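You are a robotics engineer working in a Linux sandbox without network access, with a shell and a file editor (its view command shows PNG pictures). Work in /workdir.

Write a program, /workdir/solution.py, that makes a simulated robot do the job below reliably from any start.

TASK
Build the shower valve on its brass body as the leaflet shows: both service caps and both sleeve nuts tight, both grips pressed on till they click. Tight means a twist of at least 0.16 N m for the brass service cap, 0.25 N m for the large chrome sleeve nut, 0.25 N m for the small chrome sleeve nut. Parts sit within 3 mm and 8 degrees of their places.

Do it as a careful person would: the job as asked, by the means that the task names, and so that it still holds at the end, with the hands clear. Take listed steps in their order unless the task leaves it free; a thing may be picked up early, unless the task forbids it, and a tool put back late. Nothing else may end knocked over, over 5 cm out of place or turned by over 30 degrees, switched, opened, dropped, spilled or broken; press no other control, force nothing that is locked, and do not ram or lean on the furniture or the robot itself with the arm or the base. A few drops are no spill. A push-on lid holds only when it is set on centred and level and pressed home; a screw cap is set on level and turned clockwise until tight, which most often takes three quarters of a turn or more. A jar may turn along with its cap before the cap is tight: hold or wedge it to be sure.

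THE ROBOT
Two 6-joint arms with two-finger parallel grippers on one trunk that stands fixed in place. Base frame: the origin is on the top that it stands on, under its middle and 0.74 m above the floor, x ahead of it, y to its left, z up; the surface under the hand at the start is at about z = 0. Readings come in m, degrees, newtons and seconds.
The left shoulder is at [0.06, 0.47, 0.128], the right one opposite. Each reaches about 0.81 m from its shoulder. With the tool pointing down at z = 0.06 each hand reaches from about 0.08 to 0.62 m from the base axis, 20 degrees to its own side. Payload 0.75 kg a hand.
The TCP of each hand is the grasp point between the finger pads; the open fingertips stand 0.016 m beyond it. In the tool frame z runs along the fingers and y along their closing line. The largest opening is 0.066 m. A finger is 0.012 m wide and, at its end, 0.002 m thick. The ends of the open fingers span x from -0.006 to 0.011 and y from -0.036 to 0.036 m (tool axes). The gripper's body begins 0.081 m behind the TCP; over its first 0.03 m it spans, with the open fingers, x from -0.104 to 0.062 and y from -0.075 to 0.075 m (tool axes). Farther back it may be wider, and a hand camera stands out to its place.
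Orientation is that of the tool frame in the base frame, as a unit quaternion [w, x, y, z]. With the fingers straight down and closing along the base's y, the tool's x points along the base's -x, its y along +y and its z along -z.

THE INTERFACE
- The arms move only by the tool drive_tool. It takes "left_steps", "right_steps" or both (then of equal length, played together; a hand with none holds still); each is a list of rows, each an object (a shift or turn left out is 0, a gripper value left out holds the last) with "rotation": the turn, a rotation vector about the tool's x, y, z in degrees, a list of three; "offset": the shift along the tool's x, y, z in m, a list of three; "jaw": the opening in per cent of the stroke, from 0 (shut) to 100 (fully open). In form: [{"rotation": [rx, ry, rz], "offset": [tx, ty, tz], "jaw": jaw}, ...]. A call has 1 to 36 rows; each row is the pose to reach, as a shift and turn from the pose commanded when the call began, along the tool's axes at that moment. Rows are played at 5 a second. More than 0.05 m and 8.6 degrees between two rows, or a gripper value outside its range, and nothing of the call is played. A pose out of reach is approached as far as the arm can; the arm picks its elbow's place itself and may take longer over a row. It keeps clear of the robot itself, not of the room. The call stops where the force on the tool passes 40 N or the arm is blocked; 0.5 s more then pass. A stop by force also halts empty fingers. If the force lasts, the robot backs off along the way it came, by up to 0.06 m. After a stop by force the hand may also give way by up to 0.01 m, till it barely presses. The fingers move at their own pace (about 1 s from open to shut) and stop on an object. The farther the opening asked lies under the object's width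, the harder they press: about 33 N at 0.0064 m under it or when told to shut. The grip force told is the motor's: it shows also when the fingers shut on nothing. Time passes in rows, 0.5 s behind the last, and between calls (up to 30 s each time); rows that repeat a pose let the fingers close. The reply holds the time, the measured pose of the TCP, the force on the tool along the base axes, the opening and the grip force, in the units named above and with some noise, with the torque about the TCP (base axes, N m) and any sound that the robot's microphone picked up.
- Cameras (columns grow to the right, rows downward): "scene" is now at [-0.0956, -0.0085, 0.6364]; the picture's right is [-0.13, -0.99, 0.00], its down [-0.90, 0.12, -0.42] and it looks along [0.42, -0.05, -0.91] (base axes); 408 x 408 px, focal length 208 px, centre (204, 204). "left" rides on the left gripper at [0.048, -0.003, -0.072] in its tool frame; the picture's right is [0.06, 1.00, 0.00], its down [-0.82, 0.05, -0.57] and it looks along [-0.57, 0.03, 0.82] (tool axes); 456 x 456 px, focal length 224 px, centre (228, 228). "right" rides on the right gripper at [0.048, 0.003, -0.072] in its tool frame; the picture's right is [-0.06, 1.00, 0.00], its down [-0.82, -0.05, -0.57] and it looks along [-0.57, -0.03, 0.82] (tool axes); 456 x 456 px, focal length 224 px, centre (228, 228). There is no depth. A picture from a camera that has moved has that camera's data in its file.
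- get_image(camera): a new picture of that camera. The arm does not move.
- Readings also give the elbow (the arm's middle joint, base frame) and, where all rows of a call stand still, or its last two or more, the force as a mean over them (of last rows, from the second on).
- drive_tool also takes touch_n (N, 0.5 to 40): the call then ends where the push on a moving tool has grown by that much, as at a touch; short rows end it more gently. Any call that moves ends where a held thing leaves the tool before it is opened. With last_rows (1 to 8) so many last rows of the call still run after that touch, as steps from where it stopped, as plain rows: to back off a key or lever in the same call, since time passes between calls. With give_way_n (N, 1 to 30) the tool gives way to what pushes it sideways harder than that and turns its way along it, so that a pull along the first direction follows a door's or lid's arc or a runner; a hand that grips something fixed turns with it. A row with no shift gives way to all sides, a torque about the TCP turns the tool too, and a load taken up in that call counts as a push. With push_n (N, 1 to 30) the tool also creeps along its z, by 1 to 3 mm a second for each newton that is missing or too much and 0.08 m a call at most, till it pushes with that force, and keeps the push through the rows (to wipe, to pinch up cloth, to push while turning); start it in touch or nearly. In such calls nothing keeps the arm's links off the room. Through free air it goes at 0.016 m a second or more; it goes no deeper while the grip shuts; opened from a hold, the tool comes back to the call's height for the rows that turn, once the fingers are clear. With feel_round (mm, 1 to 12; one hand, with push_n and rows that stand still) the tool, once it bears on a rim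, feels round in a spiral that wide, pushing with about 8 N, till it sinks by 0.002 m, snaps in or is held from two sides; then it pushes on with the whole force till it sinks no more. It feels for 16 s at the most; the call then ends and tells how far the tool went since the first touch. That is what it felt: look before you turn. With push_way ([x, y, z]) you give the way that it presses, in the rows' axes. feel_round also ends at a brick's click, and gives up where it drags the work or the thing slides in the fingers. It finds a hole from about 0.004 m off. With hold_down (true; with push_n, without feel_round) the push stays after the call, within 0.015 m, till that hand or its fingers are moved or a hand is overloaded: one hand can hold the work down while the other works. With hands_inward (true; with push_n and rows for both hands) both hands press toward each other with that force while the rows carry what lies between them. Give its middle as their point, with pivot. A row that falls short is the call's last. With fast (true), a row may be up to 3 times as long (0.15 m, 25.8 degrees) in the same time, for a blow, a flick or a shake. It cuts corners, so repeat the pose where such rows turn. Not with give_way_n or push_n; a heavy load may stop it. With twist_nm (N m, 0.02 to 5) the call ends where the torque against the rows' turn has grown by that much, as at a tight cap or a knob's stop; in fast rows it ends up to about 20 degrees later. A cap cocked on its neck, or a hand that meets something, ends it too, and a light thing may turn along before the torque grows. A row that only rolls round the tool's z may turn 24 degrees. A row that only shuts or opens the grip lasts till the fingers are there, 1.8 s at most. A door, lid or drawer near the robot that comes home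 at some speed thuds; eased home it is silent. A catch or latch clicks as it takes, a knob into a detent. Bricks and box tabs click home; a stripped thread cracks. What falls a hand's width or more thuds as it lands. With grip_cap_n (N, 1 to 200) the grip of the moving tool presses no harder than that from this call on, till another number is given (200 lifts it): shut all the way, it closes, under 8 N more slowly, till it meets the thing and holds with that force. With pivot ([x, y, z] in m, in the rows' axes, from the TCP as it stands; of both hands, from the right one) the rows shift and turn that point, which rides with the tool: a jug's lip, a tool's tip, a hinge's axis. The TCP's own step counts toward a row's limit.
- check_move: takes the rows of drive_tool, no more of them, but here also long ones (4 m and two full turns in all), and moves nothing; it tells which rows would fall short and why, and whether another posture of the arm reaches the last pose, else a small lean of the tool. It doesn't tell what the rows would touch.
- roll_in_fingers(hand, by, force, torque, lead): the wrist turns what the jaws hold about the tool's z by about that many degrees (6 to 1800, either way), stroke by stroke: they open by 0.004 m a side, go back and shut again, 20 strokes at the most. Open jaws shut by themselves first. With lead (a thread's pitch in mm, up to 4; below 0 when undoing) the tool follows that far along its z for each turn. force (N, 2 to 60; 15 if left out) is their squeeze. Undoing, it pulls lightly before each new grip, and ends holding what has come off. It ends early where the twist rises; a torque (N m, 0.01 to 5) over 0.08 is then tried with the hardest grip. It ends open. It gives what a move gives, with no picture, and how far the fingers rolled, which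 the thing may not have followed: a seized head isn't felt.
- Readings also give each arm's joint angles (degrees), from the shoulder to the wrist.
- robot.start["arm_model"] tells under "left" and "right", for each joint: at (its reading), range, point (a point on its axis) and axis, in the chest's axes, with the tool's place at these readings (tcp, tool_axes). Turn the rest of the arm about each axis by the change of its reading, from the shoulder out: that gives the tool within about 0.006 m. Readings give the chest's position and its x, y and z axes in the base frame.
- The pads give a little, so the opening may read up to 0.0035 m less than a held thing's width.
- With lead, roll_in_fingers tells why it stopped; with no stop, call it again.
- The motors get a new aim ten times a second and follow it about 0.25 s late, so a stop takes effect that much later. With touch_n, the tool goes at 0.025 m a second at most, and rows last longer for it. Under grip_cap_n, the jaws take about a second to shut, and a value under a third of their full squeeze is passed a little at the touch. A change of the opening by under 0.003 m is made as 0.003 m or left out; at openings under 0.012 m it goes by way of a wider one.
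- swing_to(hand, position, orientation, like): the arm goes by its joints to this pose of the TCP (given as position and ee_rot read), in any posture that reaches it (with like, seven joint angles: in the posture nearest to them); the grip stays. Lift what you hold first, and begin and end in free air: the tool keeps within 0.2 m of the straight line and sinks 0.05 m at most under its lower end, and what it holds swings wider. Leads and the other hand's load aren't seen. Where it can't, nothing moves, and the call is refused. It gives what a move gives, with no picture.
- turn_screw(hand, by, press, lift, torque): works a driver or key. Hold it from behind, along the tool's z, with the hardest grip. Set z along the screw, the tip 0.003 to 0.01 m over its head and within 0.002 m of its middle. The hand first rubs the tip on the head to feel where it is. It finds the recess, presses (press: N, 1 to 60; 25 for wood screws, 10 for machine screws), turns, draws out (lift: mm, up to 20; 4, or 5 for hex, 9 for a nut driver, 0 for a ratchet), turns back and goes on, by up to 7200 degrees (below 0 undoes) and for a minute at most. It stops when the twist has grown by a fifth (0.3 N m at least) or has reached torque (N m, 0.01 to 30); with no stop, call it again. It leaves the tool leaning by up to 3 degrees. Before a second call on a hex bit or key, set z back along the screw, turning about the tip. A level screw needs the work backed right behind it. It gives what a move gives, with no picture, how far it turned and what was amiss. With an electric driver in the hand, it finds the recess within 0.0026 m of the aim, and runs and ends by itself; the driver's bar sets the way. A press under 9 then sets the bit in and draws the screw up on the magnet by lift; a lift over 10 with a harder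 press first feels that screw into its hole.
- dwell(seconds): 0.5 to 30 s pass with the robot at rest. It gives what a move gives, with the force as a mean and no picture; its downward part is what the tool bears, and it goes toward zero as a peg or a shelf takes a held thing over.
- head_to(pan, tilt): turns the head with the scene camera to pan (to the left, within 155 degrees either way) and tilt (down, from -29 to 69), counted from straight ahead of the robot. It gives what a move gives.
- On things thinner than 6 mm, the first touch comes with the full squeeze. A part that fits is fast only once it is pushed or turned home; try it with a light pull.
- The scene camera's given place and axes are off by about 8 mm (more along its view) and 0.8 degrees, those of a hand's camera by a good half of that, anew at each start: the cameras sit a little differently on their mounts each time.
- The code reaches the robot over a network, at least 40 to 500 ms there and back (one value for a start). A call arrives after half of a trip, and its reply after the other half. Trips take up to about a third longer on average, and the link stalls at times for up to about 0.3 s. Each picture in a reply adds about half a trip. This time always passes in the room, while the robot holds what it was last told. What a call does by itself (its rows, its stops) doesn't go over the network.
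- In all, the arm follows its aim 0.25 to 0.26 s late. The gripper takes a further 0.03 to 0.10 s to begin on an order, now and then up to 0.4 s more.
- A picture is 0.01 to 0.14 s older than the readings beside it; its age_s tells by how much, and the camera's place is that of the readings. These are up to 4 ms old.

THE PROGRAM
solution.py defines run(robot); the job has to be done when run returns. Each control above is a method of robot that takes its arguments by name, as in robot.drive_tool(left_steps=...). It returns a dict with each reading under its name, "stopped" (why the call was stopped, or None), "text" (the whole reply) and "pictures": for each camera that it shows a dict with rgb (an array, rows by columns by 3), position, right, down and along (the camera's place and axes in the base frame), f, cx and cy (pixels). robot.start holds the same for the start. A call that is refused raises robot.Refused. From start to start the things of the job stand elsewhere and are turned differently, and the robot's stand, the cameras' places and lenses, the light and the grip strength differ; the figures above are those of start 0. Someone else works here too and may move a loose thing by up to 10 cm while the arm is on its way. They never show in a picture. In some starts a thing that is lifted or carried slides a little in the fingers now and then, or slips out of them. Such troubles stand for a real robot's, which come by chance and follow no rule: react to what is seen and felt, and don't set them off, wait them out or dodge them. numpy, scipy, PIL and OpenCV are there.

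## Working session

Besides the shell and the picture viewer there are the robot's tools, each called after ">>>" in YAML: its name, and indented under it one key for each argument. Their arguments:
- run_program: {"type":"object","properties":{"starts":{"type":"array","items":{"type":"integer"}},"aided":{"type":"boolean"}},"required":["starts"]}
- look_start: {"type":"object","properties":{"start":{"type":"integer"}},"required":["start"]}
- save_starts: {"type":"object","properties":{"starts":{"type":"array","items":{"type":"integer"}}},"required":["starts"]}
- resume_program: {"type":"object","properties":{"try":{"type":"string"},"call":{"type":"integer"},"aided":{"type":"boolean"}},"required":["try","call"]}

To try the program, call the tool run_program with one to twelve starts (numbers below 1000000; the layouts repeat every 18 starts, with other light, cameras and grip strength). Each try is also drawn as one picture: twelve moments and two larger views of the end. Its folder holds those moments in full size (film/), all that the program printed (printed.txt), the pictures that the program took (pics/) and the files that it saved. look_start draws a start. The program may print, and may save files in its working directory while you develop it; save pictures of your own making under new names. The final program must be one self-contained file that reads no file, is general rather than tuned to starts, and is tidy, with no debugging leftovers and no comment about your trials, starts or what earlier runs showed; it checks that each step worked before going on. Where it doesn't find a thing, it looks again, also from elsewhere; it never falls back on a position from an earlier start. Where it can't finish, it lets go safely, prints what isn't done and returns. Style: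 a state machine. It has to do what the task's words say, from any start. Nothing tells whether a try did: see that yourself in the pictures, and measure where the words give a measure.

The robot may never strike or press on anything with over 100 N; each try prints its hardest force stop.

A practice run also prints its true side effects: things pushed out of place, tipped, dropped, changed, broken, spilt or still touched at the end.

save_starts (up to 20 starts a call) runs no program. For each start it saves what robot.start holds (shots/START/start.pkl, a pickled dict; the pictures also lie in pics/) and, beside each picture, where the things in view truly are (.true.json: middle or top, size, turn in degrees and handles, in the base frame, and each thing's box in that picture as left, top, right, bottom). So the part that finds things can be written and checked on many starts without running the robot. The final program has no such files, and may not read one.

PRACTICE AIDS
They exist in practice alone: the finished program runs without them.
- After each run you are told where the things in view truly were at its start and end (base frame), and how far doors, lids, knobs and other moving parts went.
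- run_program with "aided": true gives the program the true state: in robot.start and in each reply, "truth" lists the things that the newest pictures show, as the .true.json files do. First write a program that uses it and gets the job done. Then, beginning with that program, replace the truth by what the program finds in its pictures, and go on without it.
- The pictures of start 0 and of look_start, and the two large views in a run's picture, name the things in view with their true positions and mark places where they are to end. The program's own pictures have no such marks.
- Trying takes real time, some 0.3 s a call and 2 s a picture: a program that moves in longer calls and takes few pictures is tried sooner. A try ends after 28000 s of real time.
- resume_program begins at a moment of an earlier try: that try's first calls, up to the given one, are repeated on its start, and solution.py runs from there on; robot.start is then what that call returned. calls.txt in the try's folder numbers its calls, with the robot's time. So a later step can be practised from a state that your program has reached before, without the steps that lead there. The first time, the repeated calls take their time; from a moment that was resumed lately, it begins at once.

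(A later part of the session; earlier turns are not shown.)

```bash
cd /workdir/src; cat c_parts.py d_arm.py
```

```text
# --------------------------------------------------------------------------
# The loose parts. Each is a stack of cylinders; its frame lies in the middle
# of its foot, with z along its axis.
# --------------------------------------------------------------------------

BACKGROUND, GREEN, RED, BLUE, BRASS, WHITE, BLACK, GREY = range(8)


class Kind:
    """A kind of part. Tiers are (foot, top, radius, colour of the side, colour of the ends), in mm."""

    def __init__(self, name, tiers):
        self.name = name
        tiers = np.array(tiers, float)
        self.foot, self.top, self.radii = tiers[:, :3].T * MM
        self.colours = tiers[:, 3:].astype(int)
        self.height, self.radius = self.top.max(), self.radii.max()

    def cast(self, eye, rays):
        """The colours and distances that rays from eye meet, all in the part's frame."""
        rays = rays[..., None, :]
        square = (rays[..., :2] ** 2).sum(-1) + 1e-12
        middle = -(rays[..., :2] @ eye[:2]) / square
        half = middle ** 2 - (eye[:2] @ eye[:2] - self.radii ** 2) / square
        root = np.sqrt(np.maximum(half, 0))
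        ends = [(level - eye[2]) / (rays[..., 2] + 1e-12) for level in (self.foot, self.top)]
        enter = np.maximum(middle - root, np.minimum(*ends))
        hit = (half > 0) & (enter < np.minimum(middle + root, np.maximum(*ends)))
        colours = np.where(enter > middle - root, self.colours[:, 1], self.colours[:, 0])
        distance = np.where(hit, enter, np.inf)
        first = distance.argmin(-1)[..., None]
        return np.where(hit.any(-1), np.take_along_axis(colours, first, -1)[..., 0], BACKGROUND), distance.min(-1)

    def distance(self, points):
        """How far points in the part's frame are at least from it."""
        radius, height = np.linalg.norm(points[..., :2], axis=-1, keepdims=True), points[..., 2:]
        return np.maximum(radius - self.radii, np.maximum(self.foot - height, height - self.top)).min(-1)

    def edges(self, eye):
        """Points on the rims and on the sides' outlines, with their tangents and outward directions."""
        points, tangents, outward = [], [], []
        for foot, top, radius in zip(self.foot, self.top, self.radii):
            angles = np.linspace(0, 2 * np.pi, int(12 + radius / (0.6 * MM)), endpoint=False)
            ring = np.c_[np.cos(angles), np.sin(angles), 0 * angles]
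            for level in (top,) if top - foot < MM else (foot, top):
                points.append(radius * ring + level * UP)
                tangents.append(np.cross(UP, ring))
                outward.append(ring)
            levels = np.arange(foot + MM, top - 0.5 * MM, 2 * MM)
            if norm(eye[:2]) > 1.3 * radius and len(levels):
                for angle in np.arctan2(eye[1], eye[0]) + np.array([-1, 1]) * np.arccos(radius / norm(eye[:2])):
                    out = np.tile([np.cos(angle), np.sin(angle), 0], (len(levels), 1))
                    points.append(radius * out + levels[:, None] * UP)
                    tangents.append(0 * out + UP)
                    outward.append(out)
        return np.vstack(points), np.vstack(tangents), np.vstack(outward)


KINDS = {kind.name: kind for kind in (
    Kind("strainer", [(0, 2, 7.5, BLACK, BLACK), (2, 23, 7.5, GREY, GREY), (23, 30, 7.8, BLACK, BLACK)]),
    Kind("check valve", [(0, 18, 5.55, WHITE, WHITE), (18, 28, 7.8, GREEN, GREEN)]),
    Kind("service cap", [(0, 34, 15.5, BRASS, BRASS)]),
    Kind("thermostat cartridge", [(0, 8, 15.5, BRASS, BRASS), (8, 18, 15.5, GREY, GREY), (18, 28.5, 15.5, BRASS, BRASS),
                                  (28.5, 32.3, 19.5, BRASS, BRASS), (32.3, 47, 12.5, WHITE, WHITE), (47, 66, 4.5, BRASS, BRASS)]),
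    Kind("flow cartridge", [(0, 8, 12, BLUE, BLUE), (8, 15, 12, GREY, GREY), (15, 25, 12, BLUE, BLUE),
                            (25, 28.7, 15.5, BLUE, BLUE), (28.7, 39, 9.7, WHITE, WHITE), (39, 58, 4, BRASS, BRASS)]),
    Kind("large nut", [(0, 22, 25.3, GREY, WHITE), (22, 22.05, 13, BLACK, BLACK)]),
    Kind("small nut", [(0, 22, 21.3, GREY, WHITE), (22, 22.05, 10.3, BLACK, BLACK)]),
    Kind("stop ring", [(0, 9, 19.85, RED, RED), (9, 9.05, 12.8, BACKGROUND, BACKGROUND)]),
    Kind("temperature grip", [(0, 27.5, 22.5, GREY, WHITE), (27.5, 28, 15.6, RED, RED)]),
    Kind("flow grip", [(0, 27.5, 18.5, GREY, WHITE), (27.5, 28, 12.2, BLACK, BLACK)]),
)}


class Part:
    """A part and its pose: on the table, on the body or, while it is held, in the tool's frame."""

    def __init__(self, kind, place):
        self.kind, self.pose = kind, place

    @property
    def middle(self):
        return apply(self.pose, self.kind.height / 2 * UP)

    def outline(self):
        angles = np.arange(8) * np.pi / 4
        rim = self.kind.radius * np.c_[np.cos(angles), np.sin(angles), 0 * angles]
        return apply(self.pose, np.vstack([rim, rim + self.kind.height * UP]))


def ramp(value, low, high):
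    return np.clip((value - low) / (high - low), 0, 1)


def likeness(colour, level):
    """How much colours look like each class, from 0 to 1. Level is the brightness of the mat."""
    red, green, blue = np.moveaxis(np.log(colour + 8), -1, 0)
    light = np.maximum(np.maximum(red, green), blue) - np.log(level + 8)
    warm = red - blue
    plain = ramp(np.abs(red - green), 0.4, 0.25) * ramp(np.abs(green - blue), 0.4, 0.25)
    classes = np.zeros(colour.shape[:-1] + (8,), np.float32)
    classes[..., GREEN] = ramp(green - np.maximum(red, blue), 0.05, 0.25)
    classes[..., RED] = ramp(red - np.maximum(green, blue), 0.5, 0.8)
    classes[..., BLUE] = ramp(-warm, 0.55, 0.9)
    classes[..., BRASS] = ramp(green - blue, 0.25, 0.55) * ramp(red - green, 0.0, 0.1) * ramp(red - green, 0.9, 0.7)
    classes[..., WHITE] = plain * ramp(warm, -0.17, -0.05) * ramp(light, -0.6, -0.2)
    classes[..., BLACK] = ramp(light, -0.55, -1.0) * ramp(np.abs(warm), 0.8, 0.5)
    classes[..., BACKGROUND] = classes[..., GREY] = plain * ramp(warm, -0.03, -0.15) * ramp(light, -1.2, -0.8)
    return classes


def part_edges(picture, kind, part):
    """The edges that the part should show in the picture, and the colours on both their sides."""
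    to_part = inverse(part)
    eye = apply(to_part, picture.camera[:3, 3])
    points, tangents, outward = kind.edges(eye)
    camera = to_part @ picture.camera
    pixels, normals = image_normals(picture, camera, points, tangents, outward)
    near, far = (np.stack([kind.cast(eye, picture.rays(pixels + side * gap * normals) @ part[:3, :3])[0]
                           for side in (-1, 1)], 1) for gap in (0.15, 2.0))
    plain = np.isin(near, (BACKGROUND, GREY))
    seen = kind.cast(eye, points - eye)[1] > 0.995
    keep = seen & (near[:, 0] != near[:, 1]) & ~plain.all(1) & (near == far).all(1) & picture.shows(pixels)
    return points[keep], pixels[keep], normals[keep], near[keep]


def fit_part(picture, kind, part, sigma, reaches=(8, 4, 2.5, 2), hidden=None):
    """Refines a part's pose on its edges. Gives it and the share of the edges that were found there."""
    start, share = part, 0.0
    for reach in reaches:
        points, pixels, normals, colours = part_edges(picture, kind, part)
        if hidden is not None:
            points, pixels, normals, colours = (a[~hidden(apply(part, points), pixels)] for a in (points, pixels, normals, colours))
        if len(points) < 10:
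            return start, 0.0
        search = EdgeSearch(picture.rgb, pixels, normals, reach)
        sides = likeness(np.stack([search.inside, search.outside]), picture.level)
        match = np.ones(search.drop.shape[:2])
        for side in (0, 1):
            colour = colours[:, side, None, None]
            change = np.take_along_axis(sides[side] - sides[1 - side], colour, 2)[..., 0]
            match = np.minimum(match, np.where(np.isin(colour[..., 0], (BACKGROUND, GREY)), 1, change))
        strength = np.linalg.norm(search.drop, axis=2)
        found, strength = search.best(strength, match > 0.25)
        good = strength > 6
        if good.sum() < 8:
            return start, 0.0

        def misses(change):
            return ((picture.project(apply(nudged(part, change), points[good])) - found[good]) * normals[good]).sum(1)

        change, _ = robust_fit(misses, difference(part, start), sigma, max(0.4, reach / 6), 1.0)
        share = float((np.abs(misses(change)) < 1.0).sum() / len(points))
        picture.debug = (found[good], misses(change), points[good], normals[good])
        part = nudged(part, change)
    return part, share


# --------------------------------------------------------------------------
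# An arm. Its readings differ from its true pose by joint offsets, sag and the
# fit of its base, which are learned from pictures of the board. Its joints
# trail their commands by their friction, which is learned from every move.
# Poses are true ones unless they are called commands.
# --------------------------------------------------------------------------

OFFSETS, MOUNT, SAG, BASE_SHIFT, BASE_TILT = slice(0, 6), slice(6, 12), slice(12, 16), slice(16, 19), slice(19, 21)
ERROR_SIGMA = np.r_[np.array([1.5, 1.5, 1.5, 3, 3, 2]) * DEG, [6 * MM] * 3, [0.5 * DEG] * 3,
                    np.array([0.1, 0.3, 1.0, 1.0]) * DEG, np.array([6, 6, 2]) * MM, [0.8 * DEG] * 2]
STIFFNESS = np.array([300, 300, 300, 80, 80, 10.0])
FRICTION = np.array([0.12, 0.1, 0.3, 0.2, 0.2, 0.2]) * DEG
FRICTION_PER_LOAD = np.array([0.085, 0.03, 0, 0]) * DEG
DROOP_PER_LOAD = np.array([0.09, 0, 0, 0]) * DEG
LEAD_GAIN = 4
ROW_SHIFT = 35 * MM
ROW_TURN = 7.5 * DEG
MAX_ROWS = 36


class Arm:
    def __init__(self, robot, side):
        self.robot, self.side = robot, side
        start = robot.start
        self.sign = 1 if side == "left" else -1
        self.shoulder = np.array(start["chest position"]) + start["arm_model"][side]["point"][1]
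        self.errors = np.zeros(len(ERROR_SIGMA))
        self.lead, self.trim = np.zeros(6), np.zeros(6)
        self.jaw = FULL_OPENING
        self.heard = ""
        self.take(start)
        self.planned = self.joints
        self.command = forward(self.joints, self.shoulder)
        picture = Picture(start["pictures"][side])
        self.tint = picture.tint
        self.nominal_mount = inverse(self.command) @ picture.camera

    # ---- readings and the model of their errors

    def take(self, reply):
        self.reply = reply
        w, x, y, z = reply[self.side + "_ee_rot"]
        read = pose(reply[self.side + "_position"], Rotation.from_quat([x, y, z, w]).as_matrix())
        self.joints = solve_joints(read, self.shoulder)
        self.opening = reply[self.side + "_opening"]
        self.heard += "".join(line for line in reply["text"].split("\n") if line.startswith("heard"))

    def base(self, errors):
        return pose(self.shoulder + errors[BASE_SHIFT], turn(np.r_[errors[BASE_TILT], 0]))

    @staticmethod
    def offsets(joints, errors):
        return errors[OFFSETS] + np.r_[0, errors[SAG] * gravity_load(joints), 0]

    def tool_at(self, joints, errors):
        return self.base(errors) @ forward(joints + self.offsets(joints, errors), 0)

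    def mount_at(self, errors):
        return nudged(self.nominal_mount, errors[MOUNT])

    @property
    def tool(self):
        return self.tool_at(self.joints, self.errors)

    @property
    def mount(self):
        return self.mount_at(self.errors)

    def joints_for(self, tool):
        joints = solve_joints(inverse(self.base(self.errors)) @ tool, 0)
        return joints - self.offsets(joints - self.errors[OFFSETS], self.errors)

    def reaches(self, tool):
        if norm(tool[:3, 3] - WRIST_TO_TCP * tool[:3, 2] - self.shoulder - self.errors[BASE_SHIFT]) > WRIST_REACH:
            return False
        joints = self.joints_for(tool)
        return bool(((joints > JOINT_LOW) & (joints < JOINT_HIGH)).all())

    def look(self):
        picture = Picture(self.robot.get_image(camera=self.side)["pictures"][self.side], self.tint)
        self.tint = picture.tint
        self.joints = solve_joints(picture.camera @ inverse(self.nominal_mount), self.shoulder)
        picture.joints, picture.opening, picture.mount = self.joints, self.opening, self.mount
        picture.camera = self.tool @ self.mount
        return picture

    # ---- poses in the arm's own terms

    def heading(self, point):
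        return np.arctan2(point[1] - self.shoulder[1], point[0] - self.shoulder[0])

    def radius(self, point):
        return norm((point - self.shoulder)[:2])

    def point(self, heading, radius, height):
        return np.r_[self.shoulder[:2] + radius * np.array([np.cos(heading), np.sin(heading)]), height]

    def facing(self, point, roll=0.0, lean=0.0, sway=0.0):
        """Fingers down at a point: rolled at the wrist, their tips leaning outward and swaying to the left."""
        return pose(point, rot_z(self.heading(point)) @ turn([sway, -lean, 0]) @ rot_y(np.pi) @ rot_z(roll))

    def terms(self, tool):
        """Heading, radius, height, roll, lean and sway of a pose."""
        point = tool[:3, 3]
        local = rot_z(self.heading(point)).T @ tool[:3, :3]
        tilt = turn_between(-UP, local[:, 2])
        rolled = rot_y(np.pi).T @ tilt.T @ local
        sway, lean, _ = turn_vector(tilt) * [1, -1, 0]
        return np.array([self.heading(point), self.radius(point), point[2],
                         np.arctan2(rolled[1, 0], rolled[0, 0]), lean, sway])

    def nearest(self, terms):
        """The pose with these terms, or else the nearest in reach that leans and sways otherwise."""
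        point = self.point(*terms[:3])
        roll, lean, sway = terms[3:]
        for share in np.arange(0, 1.01, 0.04):
            for aim in (60 * DEG, 0.0):
                tool = self.facing(point, np.clip(roll, -ROLL_LIMIT, ROLL_LIMIT) if share else roll,
                                   lean + share * (aim - lean), sway * (1 - share))
                if self.reaches(tool):
                    return tool
        raise Trouble(f"the {self.side} hand cannot reach {point.round(3)}")

    def path(self, *waypoints):
        """The poses after the first waypoint, through the others, swinging round the shoulder."""
        poses = []
        for start, end in zip(waypoints, waypoints[1:]):
            first, last = self.terms(start), self.terms(end)
            step = last - first
            length = norm([step[0] * max(first[1], last[1]), step[1], step[2]])
            angle = norm([step[0] - step[3], step[4], step[5]]) + 0.3 * norm(step[4:])
            count = int(np.ceil(max(length / ROW_SHIFT, angle / ROW_TURN) - 1e-3))
            poses += [self.nearest(first + step * k / count) for k in range(1, count)] + [end] * (count > 0)
        return poses

    # ---- motion

    def play(self, commands, **options):
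        """Plays commands. Gives why the robot stopped them, or None."""
        poses, previous = [], self.command
        for command in commands:
            change = difference(command, previous)
            count = int(np.ceil(max(norm(change[:3]) / 0.048, norm(change[3:]) / (8.3 * DEG), 1e-6)))
            poses += [nudged(previous, change * k / count) for k in range(1, count + 1)]
            previous = command
        for first in range(0, len(poses), MAX_ROWS):
            chunk = poses[first:first + MAX_ROWS]
            steps = [inverse(self.command) @ command for command in chunk]
            rows = [{"offset": step[:3, 3].tolist(), "rotation": (turn_vector(step[:3, :3]) / DEG).tolist(),
                     "jaw": 100 * self.jaw / FULL_OPENING} for step in steps]
            self.take(self.robot.drive_tool(**{self.side + "_steps": rows}, **options))
            self.command = chunk[-1]
            if self.reply["stopped"]:
                self.command = forward(self.joints, self.shoulder)
                return self.reply["stopped"]
        return None

    def give(self, joints):
        """How far each joint gives, and how far the tool gives, for each newton that it presses down."""
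        here = self.tool_at(joints, self.errors)
        lever = slopes(lambda change: here[2, 3:] - self.tool_at(joints + change, self.errors)[2, 3:], 6)[1][0]
        return lever / STIFFNESS, lever @ (lever / STIFFNESS)

    def follow(self, poses, force=0.0, **options):
        """Follows poses, leading each joint by its droop and friction and pressing down with a force."""
        commands = []
        for tool, push in zip(poses, np.broadcast_to(force, len(poses))):
            joints = self.joints_for(tool)
            load = gravity_load(joints)
            friction = FRICTION + np.r_[0, FRICTION_PER_LOAD * np.abs(load), 0]
            self.lead = np.clip(self.lead + LEAD_GAIN * (joints - self.planned), -friction, friction)
            self.planned = joints
            aim = joints + self.lead - np.r_[0, DROOP_PER_LOAD * load, 0] + (push * self.give(joints)[0] if push else 0)
            commands.append(nudged(forward(aim, self.shoulder), self.trim))
        return self.play(commands, **options)

    def go(self, poses):
        """A move through free air, which has to arrive."""
        stopped = self.follow(poses + poses[-1:])
        if stopped:
            raise Trouble(f"the {self.side} hand was stopped: {stopped}")
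        if norm(difference(self.tool, poses[-1])[:3]) > 25 * MM:
            self.command = forward(self.joints, self.shoulder)
            raise Trouble(f"the {self.side} hand did not arrive")

    def correct(self, target, point):
        """Trims the commands by most of what a point that rides with the tool misses its place by."""
        tool = self.tool
        shift = 0.8 * (apply(target, point) - apply(tool, point))
        rotation = 0.4 * difference(target, tool)[3:]
        self.trim += np.r_[shift - np.cross(rotation, tool[:3, :3] @ point), rotation]

    def creep(self, start, end, point=(0, 0, 0), legs=3):
        """Goes slowly and straight from the pose last aimed at to another, correcting after each leg."""
        poses = line(start, end, min(2.5 * MM, norm(difference(end, start)[:3]) / (2 * legs) + 1e-6))
        for leg in np.array_split(np.arange(len(poses)), min(legs, len(poses))):
            self.correct(start, point)
            self.go([poses[i] for i in leg])
            start = poses[leg[-1]]

    def set_jaw(self, opening):
        self.jaw = float(np.clip(opening, 0, FULL_OPENING))
        return self.play([self.command] * 3)


SIGHT_SIGMA = np.array([0.4 * MM] * 3 + [0.1 * DEG] * 3)


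class Calibration:
    """The body's pose and both arms' errors, fitted to sightings of the board and of the fingers."""

    def __init__(self, arms, body):
        self.arms = arms
        self.prior = np.r_[body[:2, 3], np.arctan2(body[1, 0], body[0, 0]), 0 * ERROR_SIGMA, 0 * ERROR_SIGMA]
        self.sigma = np.r_[0.02, 0.02, 4 * DEG, ERROR_SIGMA, ERROR_SIGMA]
        self.scaled = np.zeros(len(self.sigma))
        self.sightings, self.linear = [], []

    @property
    def body(self):
        return self.body_at(self.prior + self.scaled * self.sigma)

    @staticmethod
    def body_at(values):
        return pose([values[0], values[1], 0], rot_z(values[2]))

    def unknowns(self, arm):
        """Where the body's place and this arm's errors are among all the unknowns."""
        return np.r_[0:3, 3 + self.arms.index(arm) * len(ERROR_SIGMA) + np.arange(len(ERROR_SIGMA))]

    def add_board(self, arm, joints, camera, information):
        """A camera pose that was measured in the body's frame."""
        def predicted(values):
            return inverse(self.body_at(values)) @ arm.tool_at(joints, values[3:]) @ arm.mount_at(values[3:])
        self.add(arm, predicted, camera, information, SIGHT_SIGMA)

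    def add_fingers(self, arm, mount, information):
        """A camera pose that was measured in the tool's frame."""
        self.add(arm, lambda values: arm.mount_at(values[3:]), mount, information, 0.6 * SIGHT_SIGMA)

    def add(self, arm, predicted, measured, information, slop):
        total = information - information @ np.linalg.solve(information + np.diag(1 / slop ** 2), information)
        values, vectors = np.linalg.eigh((total + total.T) / 2)
        weight = np.sqrt(np.maximum(values, 0))[:, None] * vectors.T
        self.sightings.append((self.unknowns(arm), lambda unknowns: weight @ difference(predicted(unknowns), measured)))
        self.linear.append(self.linearised(*self.sightings[-1]))
        self.solve()

    def linearised(self, index, misses):
        here = self.scaled[index]
        value, part = slopes(lambda step: misses(self.prior[index] + (here + step) * self.sigma[index]), len(index), 1e-4)
        jacobian = np.zeros((6, len(self.sigma)))
        jacobian[:, index] = part
        return value - part @ here, jacobian

    def solve(self):
        values, jacobians = map(np.array, zip(*self.linear))
        weights = np.ones(len(values))
        for _ in range(8):
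            rows = (jacobians * weights[:, None, None]).reshape(-1, len(self.sigma))
            self.scaled = -np.linalg.solve(rows.T @ rows + np.eye(len(self.sigma)), rows.T @ (values * weights[:, None]).ravel())
            weights = (1 + ((values + jacobians @ self.scaled) ** 2).sum(1) / 16) ** -0.5
        for arm in self.arms:
            arm.errors = (self.scaled * self.sigma)[self.unknowns(arm)[3:]]

    def refine(self):
        """Fits again from the present estimate, to take out what linearising has left."""
        self.linear = [self.linearised(*sighting) for sighting in self.sightings]
        self.solve()
```

```bash
cd /workdir/src; cat e_scene.py f_plan.py g_cell.py
```

```text
# --------------------------------------------------------------------------
# What stands on the table, and ways for a hand that keep clear of it.
# --------------------------------------------------------------------------

FINGER_SECTIONS = np.array([[-81, -35, 28, 8, 42], [-50, -27, 22, 5, 33], [-9, -10, 14, 0, 13.5], [16, -1, 10, 0, 2.5]]) * MM
HAND_BOXES = np.array([[[-35, -75, -130], [35, 75, -81]], [[30, -25, -110], [65, 25, -62]],
                       [[-104, -40, -140], [-30, 40, -81]], [[-45, -45, -220], [45, 45, -130]]]) * MM
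BODY_BOXES = np.array([[[-45, -115, 0], [140, 115, 12]], [[-16, -112, 0], [16, 112, 47]],
                       [[-24, -24, 0], [125, 24, 53]]]) * MM
HOLDER_BOX = np.array([[-50, -22, 0], [50, 22, 14]]) * MM
POLE_TIERS = ((52 * MM, 48 * MM), (38 * MM, 95 * MM), (24 * MM, 1.0))
POLE_LEAN = 0.15
ARM_BASE_TIERS = ((108 * MM, 12 * MM), (68 * MM, 170 * MM))
TALLEST_LOOSE = 66 * MM
HAND_MARGIN = 6 * MM
TIGHT_GAP, EASY_GAP = 1.5 * MM, 10 * MM


def box_distance(points, box):
    return np.maximum(box[0] - points, points - box[1]).max(-1)


def post_distance(points, centre, tiers):
    radius = np.linalg.norm(points[..., :2] - centre[..., :2], axis=-1)
    return np.min([np.maximum(radius - width, points[..., 2] - top) for width, top in tiers], 0)


def box_lattice(box, step):
    """Points on the surface of a box."""
    axes = [np.linspace(low, high, int((high - low) / spacing) + 2) for low, high, spacing in zip(*box, step)]
    points = np.stack(np.meshgrid(*axes), -1).reshape(-1, 3)
    return points[box_distance(points, box) > -1e-9]


HAND_POINTS = np.vstack([box_lattice(box, (25 * MM, 25 * MM, 50 * MM)) for box in HAND_BOXES])


def finger_points(opening):
    points = []
    for z in np.array([16, 10, 3, -5, -15, -27, -40, -55, -70]) * MM:
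        back, front, inner, outer = (np.interp(z, FINGER_SECTIONS[:, 0], column) for column in FINGER_SECTIONS.T[1:])
        points += [[x, side * (y + opening / 2), z]
                   for x in (back, (back + front) / 2, front) for y in (inner, outer) for side in (-1, 1)]
    return np.array(points)


class Scene:
    def __init__(self, arms):
        self.arms = arms
        self.body = self.leaflet = self.holder = None
        self.loose = []
        self.stacks = {name: [] for name in PORTS}

    def port(self, name):
        return self.body @ pose(PORTS[name].place)

    def distance(self, points, ignore=()):
        """How far points are at least from the things on the table, but for the parts and ports to ignore."""
        local = apply(inverse(self.body), points)
        gaps = [box_distance(local, box) for box in BODY_BOXES]
        parts = list(self.loose)
        for name, port in PORTS.items():
            if name not in ignore:
                gaps.append(post_distance(local, port.place, [(port.outer, port.edge_height + MM)]))
                parts += self.stacks[name]
        low, high = points.reshape(-1, 3).min(0), points.reshape(-1, 3).max(0)
        for part in parts:
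            if part not in ignore and box_distance(part.middle, np.array([low, high])) < 60 * MM:
                gaps.append(part.kind.distance(apply(inverse(part.pose), points)))
        if self.holder is not None:
            gaps.append(box_distance(apply(inverse(self.holder), points), HOLDER_BOX))
        x, y, z = np.moveaxis(apply(inverse(self.leaflet), points), -1, 0)
        gaps.append(np.max([(z - LEAFLET_SLOPE * x) / np.hypot(1, LEAFLET_SLOPE), x - LEAFLET_DEPTH,
                            np.abs(y) - LEAFLET_HALF_WIDTH, z - LEAFLET_HEIGHT], 0) - HAND_MARGIN)
        gaps.append(post_distance(points, points[..., 2:] * [-POLE_LEAN, 0], POLE_TIERS) - HAND_MARGIN)
        gaps += [post_distance(points, arm.shoulder, ARM_BASE_TIERS) - HAND_MARGIN for arm in self.arms]
        return np.min(gaps, 0)

    def clearance(self, tools, opening, load=None, ignore=(), floor=-EASY_GAP):
        """For each pose of a hand, how far it and its load are from everything."""
        tools, gaps = np.array(tools), []
        near = finger_points(opening) if load is None else np.vstack([finger_points(opening), load.outline()])
        for local, margin, level in ((near, 0, floor), (HAND_POINTS, HAND_MARGIN, max(floor, 0))):
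            points = local @ tools[:, :3, :3].transpose(0, 2, 1) + tools[:, None, :3, 3]
            gaps.append(np.minimum(self.distance(points, ignore), points[..., 2] - level).min(1) - margin)
        return np.min(gaps, 0)

    def route(self, arm, end, opening, load=None):
        """Poses that rise, cross the table as low as is safe and come down onto end."""
        start, best = arm.tool, (0.0, None)
        ends = [arm.terms(start), arm.terms(end)]
        for height in max(start[2, 3], end[2, 3]) + np.arange(0, 0.2, 0.02):
            above = [np.r_[terms[:2], height, terms[3:]] for terms in ends]
            for radius in (1.0, 0.44, 0.34):
                drawn_in = [np.r_[terms[0], min(terms[1], radius), terms[2:]] for terms in above]
                corners = [arm.nearest(terms) for terms in (above[0], *drawn_in, above[1])]
                across = corners[:1] + arm.path(*corners)
                gap = self.clearance(across, opening, load, floor=TALLEST_LOOSE).min()
                if gap > best[0]:
                    best = gap, arm.path(start, *corners, end)
                if gap > 1.5 * EASY_GAP:
                    return eased([start] + best[1])
        if best[1] is None:
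            raise Trouble(f"no clear way for the {arm.side} hand")
        return eased([start] + best[1])

    def stance(self, arm, frames, grip, opening, lift, ignore):
        """The cost and the pose of the best way to set a hand, given in the part's frame, on any of the frames."""
        tools = [frame @ grip for frame in frames]
        tools = [tool for tool in tools if arm.reaches(tool) and arm.reaches(raised(tool, lift))]
        if not tools:
            return np.inf, None
        gaps = np.min([self.clearance([raised(tool, share * lift) for tool in tools], opening, ignore=ignore)
                       for share in (0, 0.5, 1)], 0)
        _, radius, _, roll, _, sway = np.array([arm.terms(tool) for tool in tools]).T
        costs = 25 * ramp(gaps, EASY_GAP, TIGHT_GAP) + 20 * radius + 1.5 * np.abs(roll) + 10 * np.abs(sway)
        costs[gaps < TIGHT_GAP] = np.inf
        return costs.min(), tools[costs.argmin()]


def all_round(frame):
    """A frame turned about its z in even steps."""
    return [frame @ pose(rotation=rot_z(yaw)) for yaw in np.arange(0, 360, 12) * DEG]


# --------------------------------------------------------------------------
# How each kind of part is held and fitted, and where the hand stands for it.
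# --------------------------------------------------------------------------

class Handling:
    """Heights are in mm: of the fingertips above the part's foot, or of its foot above the table.

    width, tip, shoulder: the part's width where it is held, the fingertips' height and the top of that tier
    entered: under this height the part is past every rim that it can catch on
    rest, seat: its height when set on, and when home
    push: for a push fit, the opening and the height at which the fingertips press, and the force in N
    torque: for a thread, the twist in N m that counts as tight
    """

    def __init__(self, width, tip, shoulder, entered, rest, seat, push=None, torque=None, clicks=False):
        self.width, self.tip, self.shoulder = width * MM, tip * MM, shoulder * MM
        self.entered, self.rest, self.seat = entered * MM, rest * MM, seat * MM
        self.torque, self.clicks = torque, clicks
        if push:
            self.push_opening, self.push_height, self.push_force = push[0] * MM, push[1] * MM, push[2]

    @property
    def opening(self):
        return min(self.width + 16 * MM, FULL_OPENING)

    def grip(self, tilt):
        """The tool's pose in the part's frame, tilted about the fingers' closing line with the camera down."""
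        rotation = rot_y(np.pi - tilt)
        overlap = min(self.shoulder - self.tip, 12 * MM)
        position = -rotation @ [PAD_X, 0, FINGERTIP - overlap / 2]
        corners = np.array([[x, 0, FINGERTIP] for x in FINGER_SECTIONS[-1, 1:3]]) @ rotation.T
        position[2] = self.tip - corners[:, 2].min()
        return pose(position, rotation)


PAD_X = 3 * MM
HANDLING = {
    "strainer": Handling(15.6, 21, 30, 56, 43, 42, push=(10, 30, 12)),
    "check valve": Handling(15.6, 19.5, 28, 66, 55, 54, push=(6, 28, 15)),
    "service cap": Handling(31, 14, 34, 59.3, 57, 52, torque=0.16),
    "thermostat cartridge": Handling(25, 34.5, 47, 68.7, 43, 43, push=(13, 47, 34)),
    "flow cartridge": Handling(19.4, 30.5, 39, 65.4, 43, 43, push=(11, 39, 34)),
    "large nut": Handling(51, 6, 22, 66.5, 63, 58, torque=0.25),
    "small nut": Handling(42.5, 6, 22, 63, 59.5, 55, torque=0.25),
    "stop ring": Handling(39.7, 2.5, 9, 86, 81, 80, push=(30, 9, 20)),
    "temperature grip": Handling(45, 10, 28, 100, 90, 90, push=(6, 28, 34), clicks=True),
    "flow grip": Handling(37, 10, 28, 92, 82.5, 82.5, push=(6, 28, 34), clicks=True),
}
LEAFLET_STEPS = (
    ("strainer", "hot"), ("strainer", "cold"), ("check valve", "hot"), ("check valve", "cold"),
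    ("service cap", "hot"), ("service cap", "cold"), ("thermostat cartridge", "thermostat"),
    ("flow cartridge", "flow"), ("large nut", "thermostat"), ("small nut", "flow"), ("stop ring", "thermostat"),
    ("temperature grip", "thermostat"), ("flow grip", "flow"),
)
TILTS = np.array([0, 8, -8, 16, -16, 24, -24, 32]) * DEG
HOVER_GAP = 12 * MM


def pick_lift(kind):
    """How far above its grip the hand hovers, so that the fingertips are clear of the part."""
    return kind.height - HANDLING[kind.name].tip + HOVER_GAP


def stack_top(scene, port):
    return max([PORTS[port].edge_height + MM] + [part.pose[2, 3] + part.kind.height for part in scene.stacks[port]])


def pick_stance(scene, arm, part, grip):
    return scene.stance(arm, all_round(part.pose), grip, HANDLING[part.kind.name].opening, pick_lift(part.kind), [part])


def port_stance(scene, arm, kind, port, grip):
    """The cost and the pose of the hand that holds a part where it comes to rest on a port."""
    handling = HANDLING[kind.name]
    lift = max(stack_top(scene, port) + 8 * MM - handling.rest, pick_lift(kind))
    return scene.stance(arm, all_round(raised(scene.port(port), handling.rest)), grip, handling.opening, lift, [port])


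def plan_transfer(scene, part, port):
    """The cost, arm and grip with which a part best goes from the table straight to a port."""
    best = (np.inf, None, None)
    for tilt in TILTS:
        grip = HANDLING[part.kind.name].grip(tilt)
        for arm in scene.arms:
            cost = abs(tilt) / DEG
            if cost < best[0]:
                cost += pick_stance(scene, arm, part, grip)[0]
            if cost < best[0]:
                cost += port_stance(scene, arm, part.kind, port, grip)[0]
            if cost < best[0]:
                best = cost, arm, grip
    return best


def view_pose(arm, target, distance, roll=0.0, lean=0.0, sway=0.0):
    """A pose from which the hand's camera sees a point clear of the fingers, or None."""
    sight = arm.nominal_mount[:3, 3] + distance * unit(np.array([-0.2, 0, 1]))
    for extra in np.arange(0, 60, 2) * DEG:
        tool = arm.facing(target, roll, lean + extra, sway)
        tool[:3, 3] -= tool[:3, :3] @ sight
        if arm.reaches(tool) and arm.reaches(raised(tool, 20 * MM)):
            return tool
    return None


# --------------------------------------------------------------------------
# The robot at its table: travelling, looking and keeping the scene up to date.
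# --------------------------------------------------------------------------

# Distance from the board in m; roll, lean and sway in degrees, mirrored for the right arm.
BOARD_VIEWS = ((0.30, 0, 10, 0), (0.23, -60, 0, 8), (0.36, -100, 0, 30), (0.25, -20, -8, -12),
               (0.36, 90, 0, -30), (0.23, 115, 10, 8), (0.36, 0, 42, 0))
# Heading toward the other arm in degrees, radius from the shoulder in m, lean in degrees.
TABLE_VIEWS = ((85, 0.36, -5), (58, 0.5, 10), (42, 0.34, -5), (25, 0.46, 5), (0, 0.38, 0), (5, 0.17, -18), (65, 0.17, -18))
HEAD_VIEWS = ((0, 62), (-15, 55), (15, 55), (0, 45))
VIEW_DISTANCE = 0.3


class Cell:
    def __init__(self, robot):
        self.robot = robot
        self.arms = [Arm(robot, "left"), Arm(robot, "right")]
        self.scene = Scene(self.arms)
        self.calibration = None
        self.active = None

    @staticmethod
    def parking(arm):
        return arm.facing(arm.point(-arm.sign * 5 * DEG, 0.25, 0.22))

    def park(self):
        arm = self.active
        if arm is not None:
            arm.go(self.scene.route(arm, self.parking(arm), arm.jaw))
        self.active = None

    def travel(self, arm, end, load=None, jaw=FULL_OPENING):
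        """Takes a hand to a pose, after the other has made room. An empty hand takes the given opening."""
        if self.active is not arm:
            self.park()
        self.active = arm
        if load is None:
            arm.jaw = jaw
        arm.trim[:] = 0
        arm.go(self.scene.route(arm, end, arm.opening if load else max(jaw, arm.opening), load))

    def visit(self, arm, tool):
        """Takes an empty hand to a pose for a look, if that is clear."""
        if tool is None or self.scene.clearance([tool], FULL_OPENING, floor=TALLEST_LOOSE)[0] < 2 * EASY_GAP:
            return False
        self.travel(arm, tool)
        return True

    def find_body(self):
        """Clears the view of the head's camera and finds the board and the leaflet roughly."""
        for arm in self.arms:
            arm.go(arm.path(arm.tool, self.parking(arm)))
        for pan, tilt in HEAD_VIEWS:
            self.robot.head_to(pan=pan, tilt=tilt)
            picture = Picture(self.robot.get_image(camera="scene")["pictures"]["scene"])
            body = locate_board(picture)
            leaflet = None if body is None else locate_leaflet(picture, body)
            if leaflet is not None:
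                self.scene.body, self.scene.leaflet = body, leaflet
                self.calibration = Calibration(self.arms, body)
                return
        raise Trouble("the valve body and the leaflet were not found")

    def sight_board(self, arm, picture, body, sigma, reaches):
        """Measures the camera's pose on the board's edges and adds it to the calibration."""
        open_ports = [name for name, stack in self.scene.stacks.items() if not stack]
        camera, information, count = track_body(picture, inverse(body) @ picture.camera, sigma, reaches, open_ports)
        if count >= 40:
            self.calibration.add_board(arm, picture.joints, camera, information)
            self.scene.body = self.calibration.body
            picture.camera = self.scene.body @ camera
        return count >= 40

    def calibrate(self, arm):
        """Looks at the board from several sides. Gives the pictures."""
        pictures, sighted = [], 0
        for distance, roll, lean, sway in BOARD_VIEWS:
            middle = apply(self.scene.body, [0.03, 0, BOARD_TOP])
            if self.visit(arm, view_pose(arm, middle, distance, *np.array([arm.sign * roll, lean, arm.sign * sway]) * DEG)):
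                picture = arm.look()
                pictures.append(picture)
                body = locate_board(picture, self.scene.body) if sighted < 2 else self.scene.body
                if body is not None:
                    sighted += self.sight_board(arm, picture, body, [0.02] * 3 + [4 * DEG] * 3, (25, 15, 8, 4, 3, 2))
                fingers = measure_fingers(pictures, arm.nominal_mount) if len(pictures) == 3 else None
                if fingers:
                    self.calibration.add_fingers(arm, *fingers)
        if sighted < 4:
            raise Trouble(f"the {arm.side} camera did not find the board")
        self.calibration.refine()
        return pictures

    def sweep(self, arm, swing=0.0):
        """Looks over an arm's side of the table, picture by picture."""
        for heading, radius, lean in TABLE_VIEWS:
            target = arm.point(-arm.sign * (heading * DEG + swing), radius, 0)
            if self.visit(arm, view_pose(arm, target, VIEW_DISTANCE, lean=lean * DEG)):
                yield self.look(arm)

    def look(self, arm):
        """A picture of a hand's camera, whose pose is corrected on the board where that shows."""
        picture = arm.look()
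        self.sight_board(arm, picture, self.scene.body, [2 * MM] * 3 + [0.4 * DEG] * 3, (5, 3, 2))
        return picture
```

```bash
cd /workdir/src; cat dev_base.py dev_data.py dev_run.py dev_mech.py; cat ../lib.py ../mk.sh
```

```text
import pickle, time, io, os
np.set_printoptions(precision=2,suppress=True,linewidth=200)
LOG=[]; MOVES=[]
G=globals()
class P(pickle.Pickler):
    def persistent_id(self,o):
        if o is G.get('ROBOT'): return 'ROBOT'
        if isinstance(o,type) and G.get(o.__name__) is o and o.__module__==__name__: return 'class:'+o.__name__
        for table in ('KINDS','PORTS'):
            for k,v in G.get(table,{}).items():
                if v is o: return table+':'+k
        if callable(o) and getattr(o,'__name__','')=='<lambda>': return 'none:'
class U(pickle.Unpickler):
    def persistent_load(self,p):
        if p=='ROBOT': return G.get('ROBOT')
        a,b=p.split(':'); return None if a=='none' else G[b] if a=='class' else G[a][b]
def dump(o,path):
    with open(path,'wb') as f: P(f).dump(o)
def load(path):
    with open(path,'rb') as f: return U(f).load()
def small(pic):
    return dict({k:v for k,v in pic.__dict__.items() if k in('level','tint','size','focal','centre','camera','joints','opening','mount')},rgb=np.clip(pic.rgb,0,255).round().astype(np.uint8))
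def big(d):
    p=Picture.__new__(Picture); p.__dict__.update(d); p.rgb=d['rgb'].astype(np.float32)
    if 'level' not in d: p.level=float(np.median(p.rgb[is_mat(p.rgb)][:,2]))
    return p
def keep(arm,pic,tag,**kw):
    LOG.append(dict(side=arm.side,tag=tag,pic=small(pic),truth=getattr(pic,'truth',None),t=getattr(pic,'t',None),**kw))
NAME={"mesh strainer":"strainer","green check valve":"check valve","brass service cap":"service cap","large chrome sleeve nut":"large nut","small chrome sleeve nut":"small nut","red stop ring":"stop ring"}
def kind_of(t): return KINDS.get(NAME.get(t['name'],t['name']))
class Spy:
    def __init__(s,r): s.r=r; s.start=r.start; s.Refused=r.Refused; s.truth=r.start.get('truth'); s.t=r.start.get('time_s',0); s.n=0
    def __getattr__(s,n):
        def f(**k):
            a=getattr(s.r,n)(**k); s.n+=1
            if a.get('truth'): s.truth=a['truth']
            s.t=a.get('time_s',s.t)
            return a
        return f
_look=Arm.look
def look(self):
    p=_look(self); p.truth=ROBOT.truth; p.t=ROBOT.t; return p
Arm.look=look
_follow=Arm.follow
def follow(self,poses,force=0.0,**o):
    r=_follow(self,poses,force,**o); a=self.reply
    MOVES.append(dict(side=self.side,goal=self.joints_for(poses[-1]),cmd=solve_joints(self.command,self.shoulder),q=self.joints,way=self.lead,trim=self.trim.copy(),target=poses[-1],push=np.ravel(force)[-1],F=a.get(self.side+'_mean force',a[self.side+'_force']),T=a[self.side+'_torque'],stopped=r,t=a['time_s'],opts=o,n=len(poses),tool=self.tool,opening=self.opening))
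    if r: print('STOP',ROBOT.t,r)
    return r
Arm.follow=follow
def run(robot):
    G['ROBOT']=Spy(robot); t0=time.process_time()
    cell=Cell(ROBOT); sc=cell.scene; seen=[]
    try:
        cell.find_body(); pics=[]
        for arm in cell.arms:
            pics+=[(arm,p,'cal') for p in cell.calibrate(arm)]
            pics+=[(arm,p,'sweep') for p in cell.sweep(arm)]
        cell.calibration.refine(); sc.body=cell.calibration.body
        for arm,p,tag in pics:
            p.mount=arm.mount; p.camera=arm.tool_at(p.joints,arm.errors)@p.mount; keep(arm,p,tag)
            for t in p.truth or []:
                if not any(u['name']==t['name'] and norm(np.array(u['centre'])-t['centre'])<0.005 for u in seen): seen.append(t)
        print('sightings',len(cell.calibration.sightings),'t',ROBOT.t,'cpu',round(time.process_time()-t0))
        for t in seen:
            k=kind_of(t); c=np.array(t['centre'])*[1,1,0]
            if k: sc.loose.append(Part(k,pose(c)))
            elif 'holder' in t['name']: sc.holder=pose(c,rot_z(t['yaw']*DEG))
            elif 'leaflet' in t['name']: print('leaflet',(apply(inverse(sc.leaflet),c)-[0.097,0,0])[:2]/MM)
        todo=list(sc.loose); out=[]
        for name,port in LEAFLET_STEPS:
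            c=[p for p in todo if p.kind.name==name]
            if not c: print('missing',name); continue
            (cost,arm,grip),part=min([(plan_transfer(sc,p,port),p) for p in c],key=lambda x:x[0][0]); todo.remove(part)
            if arm is None: continue
            tool=raised(pick_stance(sc,arm,part,grip)[1],pick_lift(part.kind))
            try:
                high=raised(tool,0.02)
                if not arm.reaches(high): high=raised(tool,0.01)
                cell.travel(arm,high); m0=difference(arm.tool,high)[:3]; arm.creep(high,tool,legs=4); m1=difference(arm.tool,tool)[:3]
                p=cell.look(arm); keep(arm,p,'hover',kind=name,part=part.pose)
                out.append(f'{norm(m0)/MM:.0f}>{norm(m1[:2])/MM:.1f},{m1[2]/MM:.1f}')
            except Trouble as e: print(name,e)
        print(*out); cell.park()
    finally:
        dump(dict(log=LOG,body=sc.body,leaflet=sc.leaflet,moves=MOVES,seen=seen,errors=[a.errors for a in cell.arms]),'log.pkl')
def run(robot):
    G['ROBOT']=Spy(robot)
    L=Arm(ROBOT,'left'); rng=np.random.default_rng(0)
    def at(d): return nudged(tool,np.array(d,float)*np.r_[[MM]*3,[DEG]*3])
    for r in (0.5,0.35):
        tool=L.facing(L.point(0*DEG,r,0.1))
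        L.play([forward(solve_joints(t,L.shoulder),L.shoulder) for t in L.path(L.tool,raised(tool,0.06))]); q=solve_joints(tool,L.shoulder)
        tiny=lambda n,a=0.02:[at([0,0,0,0,0,a*(i%2)]) for i in range(n)]
        down=lambda zs:[at([0,0,z,0,0,0]) for z in zs]
        P={'plain':down([30,0,0,0]),'tiny6':down([30,0])+tiny(6),'tiny12':down([30,0])+tiny(12),'tiny24':down([30,0])+tiny(24),'tinier12':down([30,0])+tiny(12,0.001),
           'geo':down([30,20,12,7,4,2,1,.5,.2,.1,0,0]),'slow':down(list(np.arange(30,-.1,-2.0))+[0])}
        for name,rows in P.items():
            res=[]
            for k in range(7):
                L.play([at([rng.uniform(-40,0),rng.uniform(-40,40),60,0,0,0]),at([0,0,50,0,0,0])]+rows); res.append(np.r_[difference(forward(L.joints,L.shoulder),tool)[:3]/MM,((L.joints-q)/DEG)[[1,2,4]]])
            print(r,name,np.mean(res,0),np.std(res,0))
NAME={"mesh strainer":"strainer","green check valve":"check valve","brass service cap":"service cap","large chrome sleeve nut":"large nut","small chrome sleeve nut":"small nut","red stop ring":"stop ring"}
class Spy:
    def __init__(s,r): s.r=r; s.start=r.start; s.Refused=r.Refused; s.truth=[]
    def __getattr__(s,n):
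        def f(**k):
            a=getattr(s.r,n)(**k)
            if a.get('truth'): s.truth=a['truth']
            s.last=a; s.t=a.get('time_s',s.__dict__.get('t'))
            return a
        return f
def truth_near(kind,xy):
    c=[t for t in ROBOT.truth if NAME.get(t['name'],t['name'])==kind.name]
    return min(c,key=lambda t:norm(np.array(t['centre'][:2])-xy[:2])) if c else None
def say(kind,xy,tag=''):
    t=truth_near(kind,np.array(xy)); print('  T',tag,kind.name,t and (t['centre'],t['tilt'],t['yaw'],t['foot_top_z']))
GX=3*MM
def hover(arm,tool,h): return arm.within_reach(raised(tool,h))
def travel(arm,tool,z=0.15,jaw=None):
    now=arm.tool
    arm.go(hover(arm,now,max(z-now[2,3],0.001)),hover(arm,tool,max(z-tool[2,3],0.001)),tool,jaw=jaw)
def pick(arm,kind,xy,tip,width,roll=0,lean=0):
    def grasp(part):
        tool=arm.facing(part[:3,3]+(tip+FINGERTIP)*UP,roll,lean); tool[:3,3]-=GX*tool[:3,0]; return tool
    part=pose([xy[0],xy[1],0])
    travel(arm,hover(arm,grasp(part),kind.height-tip+0.015),jaw=0.066)
    p=arm.look(); new,share=fit_part(p,kind,part,[0.01,0.01,0.003,0.3*DEG,0.3*DEG,1e-3],(20,10,5,3,2)); keep(arm,p,'table',kind=kind.name,part=new,truth=truth_near(kind,np.array(xy)))
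    print(kind.name,'seen',difference(new,part)[:3]/MM,round(share,2))
    part=pose(new[:3,3])
    miss=arm.settle(grasp(part),1*MM,jaw=min(0.066,width+0.02)); 
    held=inverse(arm.tool)@part
    keep(arm,arm.look(),'around',kind=kind.name,part=part)
    arm.set_jaw(0,3); print(' miss',miss/MM,'opening',arm.opening,arm.reply[arm.side+'_finger_force'])
    held[1,3]=0
    arm.go(hover(arm,arm.tool,0.06))
    p=arm.look(); new,share=fit_part(p,kind,arm.tool@held,[0.003]*3+[3*DEG]*3,(8,4,3,2)); keep(arm,p,'held',kind=kind.name,part=arm.tool@held,truth=truth_near(kind,arm.tool[:3,3]))
    print(' held',held[:3,3]/MM,difference(inverse(arm.tool)@new,held)/np.r_[[MM]*3,[DEG]*3],round(share,2)); say(kind,arm.tool[:3,3])
    return held
def tool_for(arm,held,point,roll=0):
    tool=arm.facing(point,roll)
    tool[:3,:3]=turn_between(tool[:3,:3]@held[:3,2],UP)@tool[:3,:3]
    tool[:3,3]=point-tool[:3,:3]@held[:3,3]
    return tool
def state(arm,held,point,tag=''):
    d=apply(arm.tool,held[:3,3])-point; r=arm.reply
    print('  ',tag,'foot',np.r_[d[:2],apply(arm.tool,held[:3,3])[2]]/MM,'F',r[arm.side+'_force'],'T',r[arm.side+'_torque'][2],r['stopped'],[l for l in r['text'].split('\n') if 'sound' in l.lower()])
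def over(arm,cal,kind,held,port,z,roll=0):
    point=apply(cal.body,PORTS[port].place)+z*UP
    tool=tool_for(arm,held,point,roll)
    travel(arm,hover(arm,tool,0.015),0.13+held[2,3])
    miss=arm.settle(tool,0.3*MM,held[:3,3])
    p=arm.look(); c0=inverse(cal.body)@p.camera
    cam,info,n=track_body(p,c0,[0.002]*3+[0.4*DEG]*3,(4,3,2))
    keep(arm,p,'over',kind=kind.name,part=arm.tool@held,truth=truth_near(kind,point),port=port)
    print(' over miss',miss/MM,'board',n,difference(cam,c0)/np.r_[[MM]*3,[DEG]*3]); say(kind,point)
    return tool,point
def down(arm,held,tool,point,depths):
    last=0
    for d in depths:
        arm.follow([raised(tool,-z*MM) for z in np.linspace(last,d,4)[1:]]+[raised(tool,-d*MM)]); last=d
        state(arm,held,point,f'cmd {(point[2]/MM-d):.0f}')
def release(arm,kind,point,width,up=0.04):
    arm.follow([arm.tool]*2); arm.set_jaw(width+0.012,2); arm.go(hover(arm,arm.tool,up)); keep(arm,arm.look(),'placed',kind=kind.name,truth=truth_near(kind,point)); say(kind,point,'placed')
def snap(name,*things): dump(things,name+'.pkl'); print('SNAP',name,ROBOT.t)
def screw(arm,kind,held,point,by,torque,lead=1.5,force=15,n=3):
    for i in range(n):
        r=ROBOT.roll_in_fingers(hand=arm.side,by=by,force=force,torque=torque,lead=lead); arm.take(r); arm.resync()

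        print([l for l in r['text'].split('\n') if not l.startswith(('left_','right_','chest','head','time','right ','left ','stops so'))])
        state(arm,held,point); print(arm.opening, arm.joints/DEG); keep(arm,arm.look(),'screw'); say(kind,point)
MOVES=[]
_play=Arm.play
def play(self,commands,jaw=None,**o):
    r=_play(self,commands,jaw,**o); a=self.reply
    MOVES.append(dict(side=self.side,cmd=solve_joints(self.command,self.shoulder),q=self.joints,F=a.get(self.side+'_mean force',a[self.side+'_force']),T=a[self.side+'_torque'],stopped=r,t=a['time_s'],opts=o))
    return r
Arm.play=play
STIFFNESS=np.array([300,300,300,80,80,10.0])
def yielding(arm,tool):
    q=arm.joints_for(tool); T=forward(q,arm.shoulder)
    _,J=slopes(lambda d:difference(forward(q+d,arm.shoulder),T),6)
    way=J.T@np.r_[T[:3,:3]@tool[:3,:3].T@-UP,0,0,0]
    return way/STIFFNESS, way@(way/STIFFNESS)
def sounds(r): return [l for l in r['text'].split('\n') if not l.startswith(('left_','right_','chest','head','time','right ','left ','stops so'))]
def press(arm,tool,held,point,depth,limit,step=2.5*MM,stall=2):
    force=0; stalls=0
    for i in range(60):
        sunk=tool[2,3]-arm.tool[2,3]
        if sunk>depth: break
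        goal=raised(tool,-sunk-step); way,give=yielding(arm,goal)
        arm.play([arm.command_for(goal,way*force)]*2)
        moved=tool[2,3]-arm.tool[2,3]-sunk
        d=apply(arm.tool,held[:3,3])-point
        print(f'{force:.0f}:{(d[2]+point[2])/MM:.1f}({arm.reply[arm.side+"_force"][2]:.0f})',*sounds(arm.reply),end=' ')
        stalls=stalls+1 if force>=limit and moved<0.3*MM else 0
        if stalls>=stall: break
        force=np.clip(force+(step-moved)/give,0,limit)
    print(); return force
def strokes(arm,kind,held,point,n,push=4,squeeze=0.003,limit=0.15):
    axis=arm.tool; width=2*kind.radius
    base=arm.joints_for(arm.facing(np.r_[point[:2],axis[2,3]]))
    def rolled(roll,dz=0,force=0):
        t=arm.facing(np.r_[point[:2],axis[2,3]+dz],roll); return arm.command_for(t,yielding(arm,t)[0]*force)
    def sweep(a,b,step,dz=0,force=0,**o):
        n=int(np.ceil(abs(b-a)/step)); return arm.play([rolled(x,dz,force) for x in np.linspace(a,b,n+1)[1:]],**o)
    roll=arm.terms(arm.tool)[3]; total=0
    for k in range(n):
        r=sweep(roll,160*DEG,8*DEG,-total/(2*np.pi)*0.0015,push,twist_nm=limit); new=arm.terms(arm.tool)[3]; total+=new-roll; roll=new
        state(arm,held,point,f'turned {total/DEG:.0f}'); keep(arm,arm.look(),'screw'); say(kind,point)
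        if r: return rolled,roll,total
        arm.play([rolled(roll,-total/(2*np.pi)*0.0015)]*2,jaw=width+0.012); sweep(roll,-160*DEG,8*DEG,-total/(2*np.pi)*0.0015); roll=-160*DEG
        arm.set_jaw(width-squeeze,2); print(arm.opening,arm.reply[arm.side+'_finger_force'])
import glob,sys
from mont import montage
for f in sorted(glob.glob('/workdir/src/[a-z]_*.py')): exec(compile(open(f).read(),f,'exec'))
exec(open('/workdir/src/dev_base.py').read())
def bgr(p): 
    r=p['rgb'] if isinstance(p,dict) else p.rgb
    return np.ascontiguousarray(np.clip(r,0,255).astype(np.uint8)[...,::-1])
def crop(p,point,half,scale,camera=None):
    c=p.project(np.array(point,float),camera); 
    M=np.array([[scale,0,(half-c[0])*scale],[0,scale,(half-c[1])*scale]])
    im=cv2.warpAffine(bgr(p),M,(2*half*scale,2*half*scale),flags=cv2.INTER_CUBIC)
    return im,(lambda px:np.asarray(px)@M[:,:2].T+M[:,2])
def dots(im,px,col=(0,255,255),r=1):
    for q in np.asarray(px).reshape(-1,2):
        if np.isfinite(q).all() and abs(q).max()<1e4: cv2.circle(im,(int(q[0]*16),int(q[1]*16)),int(r*16),col,-1,cv2.LINE_AA,4)
def show_fit(p,kind,part,half=60,scale=4,flip=True,found=True):
    im,f=crop(p,apply(part,[0,0,kind.height/2]),half,scale)
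    im=cv2.convertScaleAbs(im,alpha=1.3)
    pts,px,nn,cc=part_edges(p,kind,part); dots(im,f(px),(0,255,255),1)
    if found and hasattr(p,'debug'): dots(im,f(p.debug[0]),(255,0,255),1)
    return np.ascontiguousarray(im[::-1,::-1]) if flip else im
class FakeRobot:
    def __init__(s,n): s.start=pickle.load(open(f'/workdir/shots/{n}/start.pkl','rb'))
cd /workdir; cat src/[a-z]_*.py src/dev_base.py "$@" > solution.py; python3 -m py_compile solution.py
```

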